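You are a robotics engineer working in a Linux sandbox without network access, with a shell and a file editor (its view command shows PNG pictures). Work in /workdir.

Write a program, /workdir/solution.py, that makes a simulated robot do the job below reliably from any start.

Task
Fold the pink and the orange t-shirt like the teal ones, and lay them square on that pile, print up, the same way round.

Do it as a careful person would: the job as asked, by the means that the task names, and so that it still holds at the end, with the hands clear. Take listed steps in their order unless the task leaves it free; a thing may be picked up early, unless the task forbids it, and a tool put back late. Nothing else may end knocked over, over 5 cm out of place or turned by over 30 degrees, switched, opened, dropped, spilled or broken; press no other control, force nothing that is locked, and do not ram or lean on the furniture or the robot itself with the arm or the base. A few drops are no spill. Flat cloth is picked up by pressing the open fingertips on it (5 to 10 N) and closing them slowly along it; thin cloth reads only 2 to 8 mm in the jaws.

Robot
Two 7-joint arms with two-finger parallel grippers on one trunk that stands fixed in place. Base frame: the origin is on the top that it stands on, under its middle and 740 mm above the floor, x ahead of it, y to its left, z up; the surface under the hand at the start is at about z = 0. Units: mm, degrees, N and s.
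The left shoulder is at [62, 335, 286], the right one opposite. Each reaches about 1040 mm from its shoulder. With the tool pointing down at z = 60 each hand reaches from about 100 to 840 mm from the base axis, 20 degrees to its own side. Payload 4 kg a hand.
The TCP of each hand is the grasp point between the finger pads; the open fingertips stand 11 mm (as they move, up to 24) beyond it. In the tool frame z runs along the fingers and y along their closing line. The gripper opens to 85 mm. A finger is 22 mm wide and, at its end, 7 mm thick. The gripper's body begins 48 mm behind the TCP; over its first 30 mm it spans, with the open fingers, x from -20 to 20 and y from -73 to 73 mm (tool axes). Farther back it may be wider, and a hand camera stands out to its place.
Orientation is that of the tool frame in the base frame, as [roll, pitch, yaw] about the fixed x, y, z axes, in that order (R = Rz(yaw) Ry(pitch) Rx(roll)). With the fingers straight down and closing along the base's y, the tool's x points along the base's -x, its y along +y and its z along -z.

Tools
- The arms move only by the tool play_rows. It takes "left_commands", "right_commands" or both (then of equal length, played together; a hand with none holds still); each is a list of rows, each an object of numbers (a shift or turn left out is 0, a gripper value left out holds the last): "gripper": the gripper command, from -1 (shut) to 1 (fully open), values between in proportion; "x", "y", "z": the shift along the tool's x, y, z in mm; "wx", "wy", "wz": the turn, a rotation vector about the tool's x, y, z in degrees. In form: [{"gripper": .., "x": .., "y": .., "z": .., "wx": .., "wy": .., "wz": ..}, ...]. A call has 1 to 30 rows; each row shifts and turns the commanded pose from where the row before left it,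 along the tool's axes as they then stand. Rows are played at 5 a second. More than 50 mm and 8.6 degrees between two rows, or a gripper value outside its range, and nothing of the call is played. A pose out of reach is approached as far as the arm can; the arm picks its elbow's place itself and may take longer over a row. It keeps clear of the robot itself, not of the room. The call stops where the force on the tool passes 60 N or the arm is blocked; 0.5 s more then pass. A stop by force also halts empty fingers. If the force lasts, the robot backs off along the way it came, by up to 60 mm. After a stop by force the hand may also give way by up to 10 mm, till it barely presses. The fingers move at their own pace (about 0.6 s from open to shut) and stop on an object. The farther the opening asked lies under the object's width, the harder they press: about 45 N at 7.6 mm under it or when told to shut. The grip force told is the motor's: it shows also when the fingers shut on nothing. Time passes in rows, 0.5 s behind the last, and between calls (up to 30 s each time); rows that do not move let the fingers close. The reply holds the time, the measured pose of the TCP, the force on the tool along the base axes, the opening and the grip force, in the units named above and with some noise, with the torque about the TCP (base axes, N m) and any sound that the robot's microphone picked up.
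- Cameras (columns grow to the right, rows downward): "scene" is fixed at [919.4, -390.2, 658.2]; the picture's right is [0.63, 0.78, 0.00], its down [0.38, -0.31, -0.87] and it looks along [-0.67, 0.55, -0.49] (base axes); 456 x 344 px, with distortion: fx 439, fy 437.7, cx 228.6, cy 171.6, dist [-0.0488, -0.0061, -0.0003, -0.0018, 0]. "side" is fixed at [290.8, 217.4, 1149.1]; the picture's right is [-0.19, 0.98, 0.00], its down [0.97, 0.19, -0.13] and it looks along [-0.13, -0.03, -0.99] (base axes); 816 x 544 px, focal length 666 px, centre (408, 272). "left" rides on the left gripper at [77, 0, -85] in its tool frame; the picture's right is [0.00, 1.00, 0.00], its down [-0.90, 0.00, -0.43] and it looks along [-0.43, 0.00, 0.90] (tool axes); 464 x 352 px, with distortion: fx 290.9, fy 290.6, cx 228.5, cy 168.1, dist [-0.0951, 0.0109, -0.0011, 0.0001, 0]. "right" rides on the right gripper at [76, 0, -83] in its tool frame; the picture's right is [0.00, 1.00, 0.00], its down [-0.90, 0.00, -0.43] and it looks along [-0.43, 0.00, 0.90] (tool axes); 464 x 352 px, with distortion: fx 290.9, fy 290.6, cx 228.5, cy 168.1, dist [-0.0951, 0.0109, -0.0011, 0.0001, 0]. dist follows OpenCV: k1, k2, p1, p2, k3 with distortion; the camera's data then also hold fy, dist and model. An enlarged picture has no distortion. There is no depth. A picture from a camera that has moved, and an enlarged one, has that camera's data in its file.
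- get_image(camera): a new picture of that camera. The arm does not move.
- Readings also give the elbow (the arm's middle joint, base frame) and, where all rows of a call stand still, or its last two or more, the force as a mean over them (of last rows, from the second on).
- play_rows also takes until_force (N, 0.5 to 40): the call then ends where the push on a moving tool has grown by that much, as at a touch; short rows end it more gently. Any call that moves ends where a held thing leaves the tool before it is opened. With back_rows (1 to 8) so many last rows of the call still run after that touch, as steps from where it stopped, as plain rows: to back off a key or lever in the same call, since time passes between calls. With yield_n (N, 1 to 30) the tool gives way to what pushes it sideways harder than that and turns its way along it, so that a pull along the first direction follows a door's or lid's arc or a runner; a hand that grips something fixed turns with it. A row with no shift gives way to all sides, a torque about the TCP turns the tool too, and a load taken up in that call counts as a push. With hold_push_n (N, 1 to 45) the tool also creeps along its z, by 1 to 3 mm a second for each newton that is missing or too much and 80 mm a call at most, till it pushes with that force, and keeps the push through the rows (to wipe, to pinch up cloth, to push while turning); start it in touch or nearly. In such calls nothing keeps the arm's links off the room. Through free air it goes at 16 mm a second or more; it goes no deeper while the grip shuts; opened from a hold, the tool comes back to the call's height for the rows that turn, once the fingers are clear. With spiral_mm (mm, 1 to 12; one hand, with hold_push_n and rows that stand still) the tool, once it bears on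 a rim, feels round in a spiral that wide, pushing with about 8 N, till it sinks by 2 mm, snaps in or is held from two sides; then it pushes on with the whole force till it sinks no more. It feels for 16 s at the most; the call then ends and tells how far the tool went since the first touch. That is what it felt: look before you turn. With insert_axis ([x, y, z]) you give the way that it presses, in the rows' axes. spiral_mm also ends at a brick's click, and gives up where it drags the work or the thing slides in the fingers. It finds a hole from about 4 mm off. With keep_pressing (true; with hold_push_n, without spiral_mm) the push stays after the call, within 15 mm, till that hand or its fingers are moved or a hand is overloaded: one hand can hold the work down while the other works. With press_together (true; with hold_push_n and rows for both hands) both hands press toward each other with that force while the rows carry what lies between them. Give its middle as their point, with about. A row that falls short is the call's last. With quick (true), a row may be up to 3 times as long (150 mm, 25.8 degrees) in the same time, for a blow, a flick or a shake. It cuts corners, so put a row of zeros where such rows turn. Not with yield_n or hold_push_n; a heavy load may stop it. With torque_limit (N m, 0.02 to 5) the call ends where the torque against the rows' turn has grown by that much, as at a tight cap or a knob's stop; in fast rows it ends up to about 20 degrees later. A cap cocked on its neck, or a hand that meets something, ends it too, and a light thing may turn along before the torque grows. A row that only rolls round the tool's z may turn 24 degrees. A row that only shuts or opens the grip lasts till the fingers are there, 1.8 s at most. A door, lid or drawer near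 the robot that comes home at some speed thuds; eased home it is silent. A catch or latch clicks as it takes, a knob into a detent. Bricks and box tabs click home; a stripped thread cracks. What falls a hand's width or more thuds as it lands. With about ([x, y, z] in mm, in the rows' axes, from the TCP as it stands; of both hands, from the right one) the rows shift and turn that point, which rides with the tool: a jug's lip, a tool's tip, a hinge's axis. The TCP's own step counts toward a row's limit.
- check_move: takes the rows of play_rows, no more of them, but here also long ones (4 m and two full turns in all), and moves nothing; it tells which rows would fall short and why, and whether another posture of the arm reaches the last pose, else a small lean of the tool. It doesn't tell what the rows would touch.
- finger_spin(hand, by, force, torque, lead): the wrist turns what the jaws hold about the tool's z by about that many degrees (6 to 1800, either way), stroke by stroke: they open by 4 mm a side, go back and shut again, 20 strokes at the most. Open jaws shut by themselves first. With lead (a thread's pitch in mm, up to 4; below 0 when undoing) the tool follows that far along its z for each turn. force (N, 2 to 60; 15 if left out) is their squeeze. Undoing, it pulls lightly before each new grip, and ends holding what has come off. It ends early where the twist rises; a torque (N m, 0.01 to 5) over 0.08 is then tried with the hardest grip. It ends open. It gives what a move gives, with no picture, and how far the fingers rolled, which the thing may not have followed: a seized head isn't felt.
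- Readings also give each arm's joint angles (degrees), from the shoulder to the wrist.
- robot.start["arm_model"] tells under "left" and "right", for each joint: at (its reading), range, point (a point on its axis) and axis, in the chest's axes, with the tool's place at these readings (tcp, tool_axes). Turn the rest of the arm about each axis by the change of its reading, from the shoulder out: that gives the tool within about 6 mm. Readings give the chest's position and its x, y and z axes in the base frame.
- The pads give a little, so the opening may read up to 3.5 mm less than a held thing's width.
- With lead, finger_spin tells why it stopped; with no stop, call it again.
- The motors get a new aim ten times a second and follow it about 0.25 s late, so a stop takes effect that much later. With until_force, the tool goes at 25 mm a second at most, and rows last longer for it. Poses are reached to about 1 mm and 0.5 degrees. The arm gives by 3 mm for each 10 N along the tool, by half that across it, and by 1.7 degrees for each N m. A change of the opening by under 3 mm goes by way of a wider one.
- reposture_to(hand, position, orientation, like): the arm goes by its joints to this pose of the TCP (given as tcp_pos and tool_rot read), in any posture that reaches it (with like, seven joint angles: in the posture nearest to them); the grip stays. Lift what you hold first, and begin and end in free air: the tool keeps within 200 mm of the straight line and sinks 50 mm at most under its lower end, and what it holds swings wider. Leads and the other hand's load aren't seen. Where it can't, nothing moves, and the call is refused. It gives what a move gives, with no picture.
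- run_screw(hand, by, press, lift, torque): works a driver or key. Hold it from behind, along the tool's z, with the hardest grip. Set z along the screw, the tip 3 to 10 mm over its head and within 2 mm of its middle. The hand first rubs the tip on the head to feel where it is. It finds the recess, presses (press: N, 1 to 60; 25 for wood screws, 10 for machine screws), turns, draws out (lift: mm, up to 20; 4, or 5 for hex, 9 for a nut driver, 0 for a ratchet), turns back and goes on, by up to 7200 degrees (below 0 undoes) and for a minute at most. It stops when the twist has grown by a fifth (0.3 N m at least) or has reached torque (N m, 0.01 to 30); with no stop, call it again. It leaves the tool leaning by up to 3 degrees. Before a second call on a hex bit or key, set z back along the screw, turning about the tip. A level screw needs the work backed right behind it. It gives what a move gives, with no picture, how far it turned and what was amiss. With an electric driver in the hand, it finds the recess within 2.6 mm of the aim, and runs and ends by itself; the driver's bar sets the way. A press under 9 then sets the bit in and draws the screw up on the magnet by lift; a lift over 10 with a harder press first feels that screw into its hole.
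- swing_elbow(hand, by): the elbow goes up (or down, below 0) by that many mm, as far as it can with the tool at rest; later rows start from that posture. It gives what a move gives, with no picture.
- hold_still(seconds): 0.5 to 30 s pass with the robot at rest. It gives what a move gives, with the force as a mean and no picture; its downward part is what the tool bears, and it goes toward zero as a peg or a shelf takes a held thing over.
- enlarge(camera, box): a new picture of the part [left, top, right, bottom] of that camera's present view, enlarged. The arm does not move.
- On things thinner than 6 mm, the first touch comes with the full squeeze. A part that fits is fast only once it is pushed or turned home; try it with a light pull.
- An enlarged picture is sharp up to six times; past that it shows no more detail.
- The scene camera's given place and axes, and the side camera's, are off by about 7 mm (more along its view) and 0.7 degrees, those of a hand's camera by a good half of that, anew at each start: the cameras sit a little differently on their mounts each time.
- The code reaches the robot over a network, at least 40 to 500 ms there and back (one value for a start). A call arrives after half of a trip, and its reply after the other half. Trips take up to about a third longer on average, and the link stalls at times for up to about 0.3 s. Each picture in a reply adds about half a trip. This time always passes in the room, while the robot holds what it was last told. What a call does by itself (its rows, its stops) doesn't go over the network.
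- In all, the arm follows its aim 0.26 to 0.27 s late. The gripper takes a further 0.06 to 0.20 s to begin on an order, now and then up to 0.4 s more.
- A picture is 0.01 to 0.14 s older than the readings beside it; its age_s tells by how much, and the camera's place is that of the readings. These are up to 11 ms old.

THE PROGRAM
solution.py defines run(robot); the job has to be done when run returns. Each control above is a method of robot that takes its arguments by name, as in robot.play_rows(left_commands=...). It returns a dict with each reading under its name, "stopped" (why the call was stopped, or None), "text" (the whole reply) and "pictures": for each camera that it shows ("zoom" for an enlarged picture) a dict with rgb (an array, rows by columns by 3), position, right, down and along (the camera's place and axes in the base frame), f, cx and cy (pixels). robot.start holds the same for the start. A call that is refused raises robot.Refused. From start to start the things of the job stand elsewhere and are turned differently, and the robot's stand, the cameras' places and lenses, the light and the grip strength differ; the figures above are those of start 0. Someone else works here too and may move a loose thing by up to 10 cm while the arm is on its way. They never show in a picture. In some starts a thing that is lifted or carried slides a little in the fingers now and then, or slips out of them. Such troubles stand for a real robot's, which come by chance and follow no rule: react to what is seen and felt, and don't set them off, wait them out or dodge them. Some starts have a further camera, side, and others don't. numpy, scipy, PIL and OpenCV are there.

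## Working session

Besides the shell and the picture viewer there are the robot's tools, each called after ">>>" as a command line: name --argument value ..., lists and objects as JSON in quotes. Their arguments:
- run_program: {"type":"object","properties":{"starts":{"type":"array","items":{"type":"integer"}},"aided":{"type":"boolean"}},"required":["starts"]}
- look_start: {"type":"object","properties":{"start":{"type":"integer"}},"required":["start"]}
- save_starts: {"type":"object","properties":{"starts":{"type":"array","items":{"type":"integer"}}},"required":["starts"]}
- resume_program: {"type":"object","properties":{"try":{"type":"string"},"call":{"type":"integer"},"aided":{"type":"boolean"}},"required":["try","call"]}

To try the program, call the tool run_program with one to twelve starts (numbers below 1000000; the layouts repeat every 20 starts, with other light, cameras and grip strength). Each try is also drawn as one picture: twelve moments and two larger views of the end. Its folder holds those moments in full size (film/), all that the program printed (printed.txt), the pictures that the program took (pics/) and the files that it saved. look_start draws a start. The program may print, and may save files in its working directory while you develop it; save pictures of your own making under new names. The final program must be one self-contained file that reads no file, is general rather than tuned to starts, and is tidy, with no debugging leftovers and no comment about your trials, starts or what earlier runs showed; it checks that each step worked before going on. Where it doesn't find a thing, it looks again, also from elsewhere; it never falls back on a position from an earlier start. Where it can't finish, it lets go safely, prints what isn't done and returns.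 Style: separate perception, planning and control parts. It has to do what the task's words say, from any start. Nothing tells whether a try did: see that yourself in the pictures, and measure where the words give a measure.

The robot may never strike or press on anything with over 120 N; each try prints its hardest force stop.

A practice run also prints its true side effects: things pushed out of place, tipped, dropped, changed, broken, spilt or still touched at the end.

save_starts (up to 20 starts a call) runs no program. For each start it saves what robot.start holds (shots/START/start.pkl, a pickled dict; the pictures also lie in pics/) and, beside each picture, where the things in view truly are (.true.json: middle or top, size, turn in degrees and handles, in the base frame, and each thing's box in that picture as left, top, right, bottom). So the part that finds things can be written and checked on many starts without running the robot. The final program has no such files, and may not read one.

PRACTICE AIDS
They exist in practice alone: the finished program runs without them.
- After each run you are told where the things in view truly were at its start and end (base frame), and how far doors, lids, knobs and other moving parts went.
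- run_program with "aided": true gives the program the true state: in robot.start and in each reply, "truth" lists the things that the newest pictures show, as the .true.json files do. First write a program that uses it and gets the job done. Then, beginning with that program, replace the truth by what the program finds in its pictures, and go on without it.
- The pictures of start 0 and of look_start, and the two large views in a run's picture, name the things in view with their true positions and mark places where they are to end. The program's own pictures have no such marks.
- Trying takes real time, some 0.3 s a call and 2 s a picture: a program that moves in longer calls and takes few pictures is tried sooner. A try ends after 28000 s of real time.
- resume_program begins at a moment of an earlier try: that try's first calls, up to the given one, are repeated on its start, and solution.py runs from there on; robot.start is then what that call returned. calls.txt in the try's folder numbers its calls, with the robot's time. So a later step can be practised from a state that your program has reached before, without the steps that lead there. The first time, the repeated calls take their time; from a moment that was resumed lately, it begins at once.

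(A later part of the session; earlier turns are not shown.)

View /workdir/v/piles_a.png

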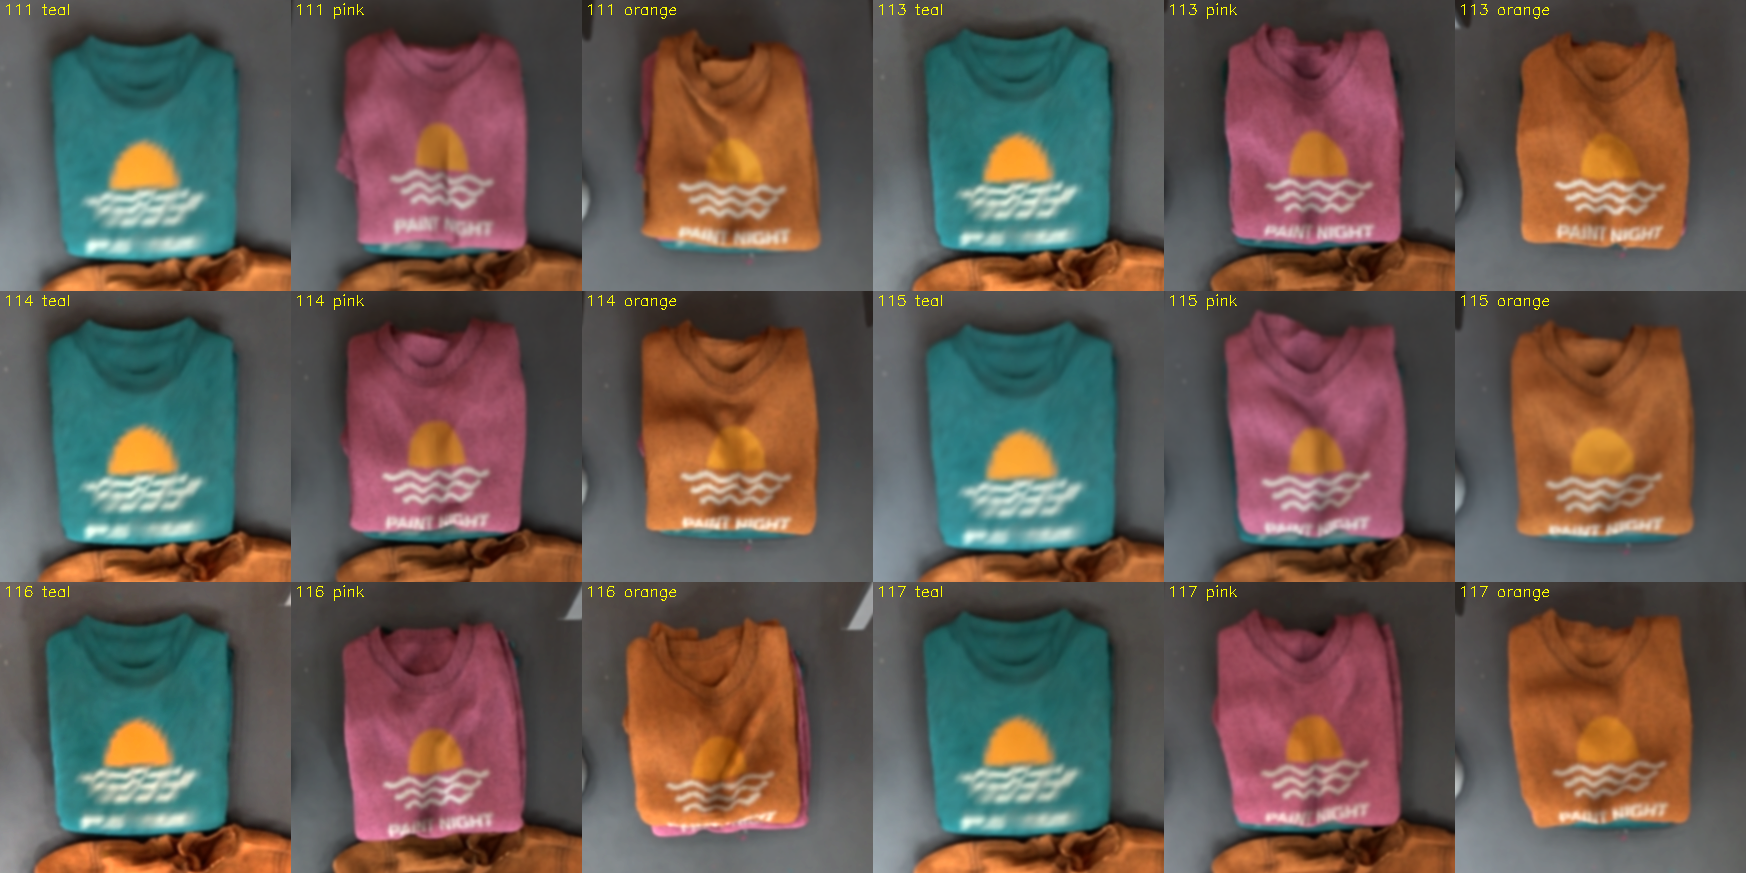

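View /workdir/v/piles_b.png

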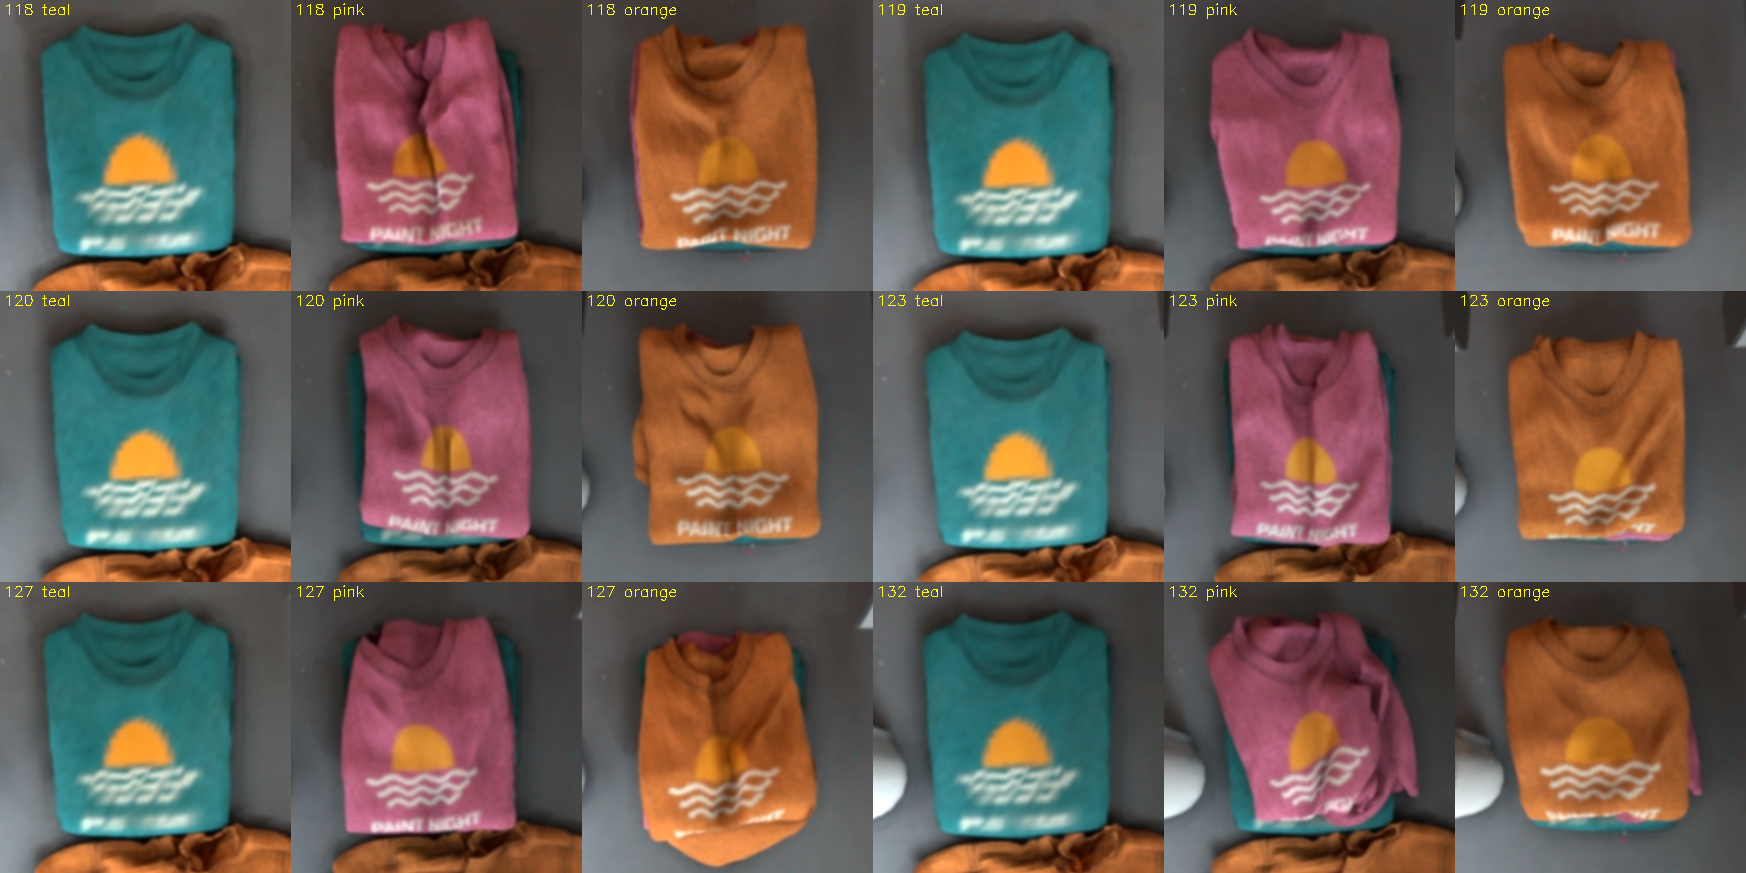

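View /workdir/ends.png

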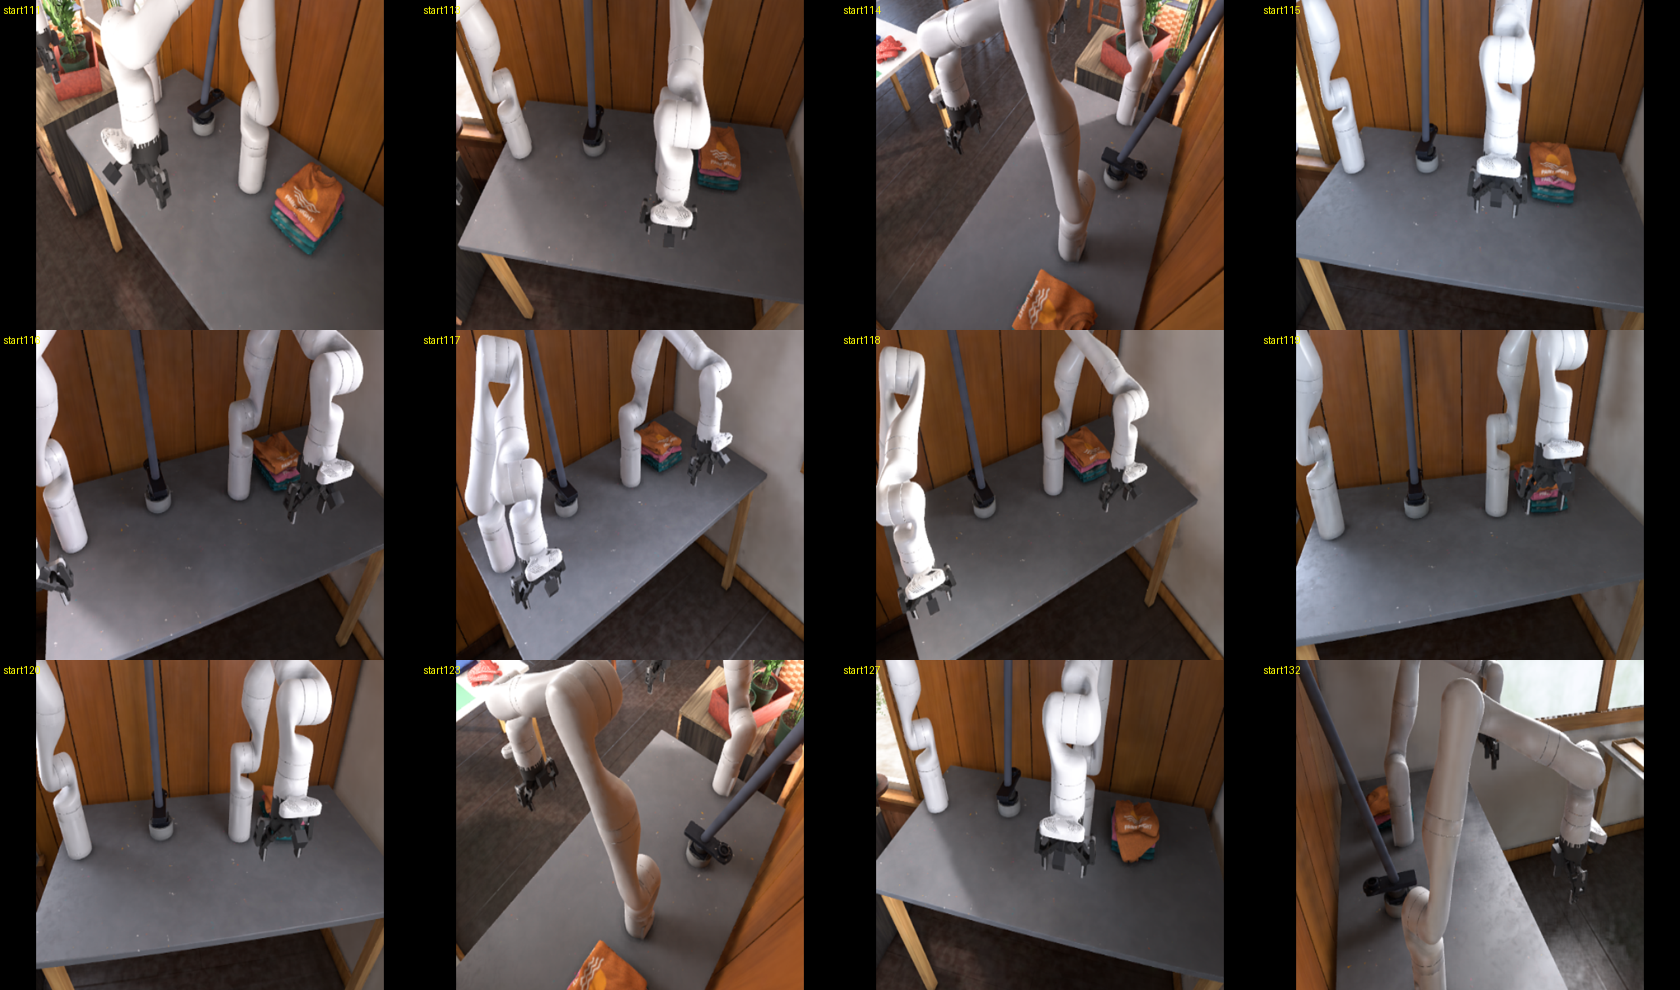

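```bash
cd /workdir && ls runs/030_start127 runs/030_start127/pics | head -150 | tr '\n' ' '; echo; cat t_peek2.py; cat mont.py; cat devtail.py; cat rs.py; ls -la --time-style=full-iso runs/030_start*/printed.txt; nproc
```

```text
runs/030_start127: calls.txt film film.png pics printed.txt solution.py  runs/030_start127/pics: 000_left.json 000_left.png 000_right.json 000_right.png 000_scene.json 000_scene.png 000_side.json 000_side.png 008_left.json 008_left.png 012_left.json 012_left.png 013_left.json 013_left.png 019_right.json 019_right.png 023_right.json 023_right.png 024_right.json 024_right.png 030_left.json 030_left.png 033_left.json 033_left.png 039_right.json 039_right.png 045_left.json 045_left.png 046_right.json 046_right.png 063_right.json 063_right.png 068_left.json 068_left.png 069_right.json 069_right.png 081_right.json 081_right.png 086_right.json 086_right.png 087_left.json 087_left.png 099_right.json 099_right.png 104_left.json 104_left.png 105_right.json 105_right.png 112_left.json 112_left.png 113_right.json 113_right.png 120_left.json 120_left.png 123_left.json 123_left.png 127_left.json 127_left.png 133_left.json 133_left.png 134_right.json 134_right.png 141_left.json 141_left.png 143_scene.json 143_scene.png 159_left.json 159_left.png 162_left.json 162_left.png 167_left.json 167_left.png 171_left.json 171_left.png 172_right.json 172_right.png 186_right.json 186_right.png 191_left.json 191_left.png 192_right.json 192_right.png 203_right.json 203_right.png 207_right.json 207_right.png 208_left.json 208_left.png 219_right.json 219_right.png 223_left.json 223_left.png 224_right.json 224_right.png 231_left.json 231_left.png 232_right.json 232_right.png 239_left.json 239_left.png 242_left.json 242_left.png 245_left.json 245_left.png 251_left.json 251_left.png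 252_right.json 252_right.png 258_left.json 258_left.png 260_scene.json 260_scene.png 275_left.json 275_left.png 278_left.json 278_left.png 
import glob, numpy as np, cv2, sys, pickle
from tools import loadpic
import main as M
from mont import mont
def L(f):
    p=loadpic(f)
    for k in ('position','right','down','along'): p[k]=np.array(p[k])
    return p
ims=[];data=[]
for d in sorted(glob.glob('runs/024_start*')):
    fs=sorted(glob.glob(d+'/pics/*.png'))
    for i,f in enumerate(fs):
        if not f.endswith('scene.png') or '000_' in f: continue
        # peeks: left pictures just before
        j=i-1; peeks=[]
        while fs[j].endswith('left.png'): peeks.append(fs[j]); j-=1
        # pack view: last picture from z=560
        k=j
        while abs(L(fs[k])['position'][2]-560)>15: k-=1
        v=M.TopView(L(fs[k]),18)
        best=None
        for c in ('pink','orange'):
            o=v.outline(c)
            if o is not None and M.distance(M.middle_of(o),[300,0])<150: best=(c,o)
        c,o=best; pack=M.Pack(v,o)
        for pf in peeks[::-1]:
            pv=M.TopView(L(pf),3)
            us = pack.collar_end + np.arange(26, 50, 4)
            corners = (pack.frame.grid(us, np.arange(-75, -44, 5)), pack.frame.grid(us, pack.left_side - np.arange(6, 25, 3)))
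            fr=[pv.shows(c,q).mean() for q in corners]
            im=cv2.imread(pf)
            for q in corners:
                u,w=M.project(pv.pic,np.c_[q,np.full(len(q),3)])
                for a,b in zip(u,w): cv2.circle(im,(int(a),int(b)),1,(0,255,0),-1)
            oo=o[::8]; u,w=M.project(pv.pic,np.c_[oo,np.full(len(oo),10)])
            for a,b in zip(u,w): cv2.circle(im,(int(a),int(b)),1,(255,255,0),-1)
            ims.append((f"{d[-3:]} {pf[-12:-9]} {fr[0]:.2f} {fr[1]:.2f}",im)); data.append((pf,fs[k],c))
pickle.dump(data,open('v/peeks24.pkl','wb'))
mont(ims,6,'v/m.png',0.68)
print(len(ims))
import sys,cv2,numpy as np
def mont(ims,cols,out,scale=1.0,cell=(464,352)):
    w,h=int(cell[0]*scale),int(cell[1]*scale)
    rows=(len(ims)+cols-1)//cols
    M=np.zeros((rows*h,cols*w,3),np.uint8)
    for k,(name,i) in enumerate(ims):
        s=min(w/i.shape[1],h/i.shape[0]); i=cv2.resize(i,(int(i.shape[1]*s),int(i.shape[0]*s)),interpolation=cv2.INTER_AREA if s<1 else cv2.INTER_CUBIC)
        cv2.putText(i,name,(3,14),0,0.5,(0,255,255),1)
        M[k//cols*h:k//cols*h+i.shape[0],k%cols*w:k%cols*w+i.shape[1]]=i
    cv2.imwrite(out,M)
if __name__=='__main__':
    mont([(f.split('/')[-1][:-4],cv2.imread(f)) for f in sys.argv[3:]],int(sys.argv[1]),'/workdir/v/m.png',float(sys.argv[2]))

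# ======== development wrapper
import time as _time
def _grid(im,x0,x1,y0,y1,res,step=100):
    for x in range(int(np.ceil(x0/step))*step,int(x1),step):
        for y in range(int(np.ceil(y0/step))*step,int(y1),step):
            cv2.drawMarker(im,(int((y-y0)/res),int((x-x0)/res)),(255,255,255),cv2.MARKER_CROSS,7,1)
def _truth():
    for t in _D['arms'].state.get('truth') or []:
        if isinstance(t,dict): print('    true',{k:(np.round(v).astype(int).tolist() if k!='name' else v) for k,v in t.items() if k in('name','centre','corners','top_z','size','top')})
_D=dict(n=0,calls=0,t0=_time.time(),arms=None)
np.set_printoptions(precision=1,suppress=True)
TRACE=False; LIMIT=5400; SCENE=True
def _stamp(): return f"{_D['arms'].state['time_s']:.0f}s/{_time.time()-_D['t0']:.0f}"
def _save(v,colour,tag,centre=None,r=None):
    im=np.clip(v.rgb[:,:,::-1],0,255).astype(np.uint8).copy(); c=v.outline(colour); _D['n']+=1
    _grid(im,-200,540,-560,920,1.0)
    if c is not None:
        for p in (c-v.CORNER).astype(int)[::4]: im[p[0],p[1]]=(0,255,0)
        if centre is None: centre=middle_of(c); r=int(max(np.ptp(c,axis=0))/2+50)
    if centre is not None:
        m=(centre-v.CORNER).astype(int)
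        im=cv2.copyMakeBorder(im,500,500,500,500,0)[m[0]+500-r:m[0]+500+r,m[1]+500-r:m[1]+500+r]
    cv2.imwrite(f"v{_D['n']:02d}_{tag}.png",im)
def _scene(tag):
    if SCENE: _D['n']+=1; cv2.imwrite(f"s{_D['n']:02d}_{tag}.png",_D['arms'].robot.get_image(camera='scene')['pictures']['scene']['rgb'][:,:,::-1])
def _wrap(cls,name):
    def deco(f):
        o=getattr(cls,name); setattr(cls,name,lambda self,*a,**k:f(o,self,*a,**k))
    return deco
@_wrap(Arms,'call')
def _(o,self,name,**k):
    _D['arms']=self; _D['calls']+=1
    if _D['calls']>900 or _time.time()-_D['t0']>LIMIT: raise RuntimeError('dev guard')
    try: return o(self,name,**k)
    except Trouble as t: print('  WARN',name,str(t)[:160]); raise
    finally:
        s=self.state
        if TRACE and name!='get_image': print(f"      {s['time_s']:.0f} {name[:4]+k.get('hand',' ')[0]}",*[f"|{h[0]} {np.round(s[h+'_tcp_pos']).astype(int).tolist()} e{np.round(s[h+'_elbow']).astype(int).tolist()} q{np.round(s[h+'_joint angles']).astype(int).tolist()}" for h in HANDS])
@_wrap(Arms,'move')
def _(o,self,paths,*a,**k):
    try: o(self,paths,*a,**k)
    finally:
        for h in paths:
            m=distance(self.pose(h).pos,paths[h][-1].pos)
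            if m>8: print('  MISS',h,round(m),paths[h][-1].pos.round(),self.state[h+'_joint angles'])
@_wrap(Arms,'calibrate')
def _(o,self,h,xy):
    v=o(self,h,xy); print('  camera',h,self.camera_error[h]); return v
@_wrap(Arms,'close_on')
def _(o,self,p):
    o(self,p); print(_stamp(),'pinched',*[f"{h[0]}{self.width(h)}({p[h].width:.0f})" for h in p])
@_wrap(Arms,'check_held')
def _(o,self):
    print(_stamp(),'held',*[self.width(h) for h in HANDS]); _scene('held'); o(self)
@_wrap(Pinch,'finds_edge')
def _(o,self,v,c):
    r=o(self,v,c)
    if not r: _save(v,c,'doubt',self.edge,80); print('  WARN doubt',self.edge,self.outward)
    return r
@_wrap(Job,'find')
def _(o,self,c,*a,**k):
    s=o(self,c,*a,**k); sh=Shape(s.outline); _save(s.view,c,'pack' if sh.length<270 and sh.width<240 else c)
    print(_stamp(),'seen',c,sh.frame.origin,f"{sh.frame.angle:.1f} L{sh.length:.0f} W{sh.width:.0f}/{sh.widest:.0f}"); return s
@_wrap(Pack,'__init__')
def _(o,self,v,out):
    o(self,v,out); self.view=v
@_wrap(Job,'look_at_pile')
def _(o,self,c):
    p=o(self,c); tag='pile' if c==self.top_colour else 'result'
    if self.top is None or tag=='result': _save(p.view,c,tag,(self.target or p.frame).origin,170)
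    print(_stamp(),tag,p.frame.origin,f"{p.frame.angle:.1f} {p.length:.0f}x{p.width:.0f}/{p.widest:.0f} h{self.height:.0f} up={p.print_up} ledge {self.ledge:.0f}")
    if tag=='result' or self.top is None: _truth()
    return p
@_wrap(Job,'carry')
def _(o,self,seen,L):
    p=seen.pack(); print('  pack',p.frame.origin,f"{p.frame.angle:.1f} {p.length:.0f}x{p.width:.0f}/{p.widest:.0f} E{p.fold_end-p.collar_end:.0f} L{L:.0f}"); o(self,seen,L)
@_wrap(Pack,'corners_down')
def _(o,self,v,c):
    r=o(self,v,c); _save(v,c,'peek',self.frame.point(-50,0),140); print(f'  stayed {r}' if r else '  came'); return r
_hc=hem_corner
def hem_corner(v,c,hem,w):
    p=_hc(v,c,hem,w); print('  corner',hem.local(p)-[0,w]); cv2.circle(v.rgb,tuple(map(int,v.pixel(p)[::-1])),3,(0,0,255),-1); _save(v,c,'corner',hem.point(20,0),140); return p
_run=run
def run(robot):
    import os, re, contextlib
    k=int(re.search(r'start(\d+)',os.getcwd()).group(1))
    globals().update(VAR.get(k,{}))
    with open('log.txt','w',buffering=1) as f, contextlib.redirect_stdout(f):
        print('VAR',k,VAR.get(k),_time.strftime('%X'))
        try: (ENTRY if 'ENTRY' in globals() else _run)(robot)
        except Exception:
            import traceback; print('CRASH',traceback.format_exc()[-1500:])
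LIMIT=400; TRACE=False; SCENE=True; VAR={}
def _G(a): return f"{a.state['time_s']} "+' '.join(f"{h[0]} w{a.width(h)} g{a.state[h+'_grasp_force']}" for h in HANDS)
@_wrap(Arms,'call')
def _(o,self,name,**k):
    try: return o(self,name,**k)
    finally:
        if self.width('left')<20: print(name,_G(self))
def ENTRY(robot):
    job=Job(robot); arms=job.arms; _D['arms']=arms
    print(_G(arms))
    if arms.width('left')>20:
        job.model=type('P',(),dict(length=219,width=179,widest=186)); job.places=dict(pink=np.array([270,-180.]))
        arms.home(); seen=job.find('pink'); job.ledge=469.
        job.spread(seen); return
    arms.call('hold_still',seconds=1)
    arms.move({h:[arms.pose(h).moved(20*UP)] for h in HANDS})
    arms.move({h:[arms.pose(h).moved(20*UP,0)] for h in HANDS})
    arms.call('hold_still',seconds=1)
-rw-r--r-- 1 agent agent 558 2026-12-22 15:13:53.661190822 +0000 runs/030_start111/printed.txt
-rw-r--r-- 1 agent agent 556 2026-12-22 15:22:03.325211475 +0000 runs/030_start113/printed.txt
-rw-r--r-- 1 agent agent 556 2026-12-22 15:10:57.761183403 +0000 runs/030_start114/printed.txt
-rw-r--r-- 1 agent agent 558 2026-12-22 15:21:16.677209507 +0000 runs/030_start115/printed.txt
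-rw-r--r-- 1 agent agent 555 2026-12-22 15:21:59.293211305 +0000 runs/030_start116/printed.txt
-rw-r--r-- 1 agent agent 555 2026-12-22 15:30:29.029232805 +0000 runs/030_start117/printed.txt
-rw-r--r-- 1 agent agent 556 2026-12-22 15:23:26.225214972 +0000 runs/030_start118/printed.txt
-rw-r--r-- 1 agent agent 555 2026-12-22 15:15:47.197195611 +0000 runs/030_start119/printed.txt
-rw-r--r-- 1 agent agent 557 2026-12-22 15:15:38.069195226 +0000 runs/030_start120/printed.txt
-rw-r--r-- 1 agent agent 555 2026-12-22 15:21:30.741210101 +0000 runs/030_start123/printed.txt
-rw-r--r-- 1 agent agent 556 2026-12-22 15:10:01.537181031 +0000 runs/030_start127/printed.txt
-rw-r--r-- 1 agent agent 800 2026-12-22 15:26:19.777222292 +0000 runs/030_start132/printed.txt
2
```

```bash
cd /workdir && sed -n 195,240p runs/030_start127/calls.txt | tr '\n' ';'; echo; sed -n 68,100p runs/030_start132/calls.txt | tr '\n' ';'; echo; ls runs/030_start132/pics/*.png | xargs -n1 basename | tr '\n' ' '; cat runs/030_start127/pics/$(ls runs/030_start127/pics | grep json | tail -1)
```

```text
195 452.7 s play_rows;196 456.0 s play_rows;197 461.9 s reposture_to;198 463.1 s play_rows;199 463.1 s get_image;200 472.2 s reposture_to;201 473.4 s play_rows;202 473.5 s get_image;203 476.1 s reposture_to;204 477.3 s play_rows;205 477.4 s get_image;206 484.3 s reposture_to;207 489.6 s reposture_to;208 497.0 s reposture_to;209 498.4 s play_rows;210 498.4 s get_image;211 498.6 s get_image;212 499.7 s play_rows;213 500.9 s play_rows;214 501.9 s play_rows;215 504.1 s play_rows;216 505.7 s play_rows;217 505.7 s get_image;218 508.4 s play_rows;219 508.5 s get_image;220 513.1 s play_rows;221 514.0 s swing_elbow;222 516.1 s play_rows;223 517.0 s swing_elbow;224 519.6 s play_rows;225 520.4 s swing_elbow;226 522.0 s play_rows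;227 522.9 s swing_elbow;228 525.3 s play_rows;229 528.3 s play_rows;230 534.0 s play_rows;231 537.1 s reposture_to;232 538.2 s play_rows;233 538.3 s get_image;234 540.9 s reposture_to;235 542.0 s play_rows;236 542.1 s get_image;237 549.2 s reposture_to;
68 183.0 s play_rows;69 185.3 s play_rows;70 187.8 s play_rows;71 191.5 s play_rows;72 195.4 s play_rows;73 200.0 s reposture_to;74 201.3 s play_rows;75 201.5 s get_image;76 204.8 s reposture_to;77 209.4 s reposture_to;78 211.2 s play_rows;79 211.4 s get_image;80 211.8 s get_image;81 213.9 s play_rows;82 215.2 s play_rows;83 216.3 s play_rows;84 218.8 s play_rows;85 224.9 s play_rows;86 225.1 s get_image;87 225.4 s get_image;88 227.9 s play_rows;89 231.1 s play_rows;90 235.2 s play_rows;91 241.7 s reposture_to;92 243.0 s play_rows;93 243.2 s get_image;94 252.5 s reposture_to;95 253.8 s play_rows;96 253.9 s get_image;97 257.1 s reposture_to;98 258.4 s play_rows;99 258.6 s get_image;100 266.1 s reposture_to;
000_left.png 000_right.png 000_scene.png 000_side.png 008_left.png 012_left.png 013_left.png 019_right.png 023_right.png 024_right.png 030_left.png 034_left.png 040_right.png 046_left.png 047_right.png 063_right.png 068_left.png 069_right.png 082_right.png 087_right.png 088_left.png 100_right.png 105_left.png 106_right.png 113_left.png 114_right.png 121_left.png 124_left.png 128_left.png 134_left.png 135_right.png 142_left.png 144_scene.png 153_right.png 157_left.png 160_left.png 166_left.png 167_right.png 173_left.png 176_scene.png 191_left.png 194_left.png 199_left.png 203_left.png 204_right.png 215_left.png 220_left.png 221_right.png 234_right.png 238_left.png 239_right.png 250_right.png 254_right.png 255_left.png 266_right.png 270_left.png 271_right.png 278_left.png 279_right.png 285_left.png 289_left.png 292_left.png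 297_left.png 298_right.png 305_left.png 307_scene.png 321_left.png 325_left.png {"position": [61.9, 545.9, 440.0], "right": [0.0012, -1.0, -0.0022], "down": [-0.9712, -0.0016, 0.2379], "along": [-0.2379, 0.0019, -0.9712], "f": 290.9, "cx": 228.5, "cy": 168.1, "fy": 290.6, "dist": [-0.0951, 0.0109, -0.0011, 0.0001, 0], "model": "radial", "age_s": 0.049}
```

```bash
cd /workdir && a=runs/030_start127/pics; b=runs/030_start132/pics; python mont.py 4 0.95 $a/239_left.png $a/251_left.png $a/258_left.png $a/260_scene.png $b/121_left.png $b/134_left.png $b/142_left.png $b/144_scene.png $b/153_right.png $b/173_left.png $b/176_scene.png $a/278_left.png && cp v/m.png v/m1.png; sed -e "s/024_start/030_start/; s/peeks24/peeks30/" t_peek2.py > t_peek3.py; python t_peek3.py
```

```text
28
```

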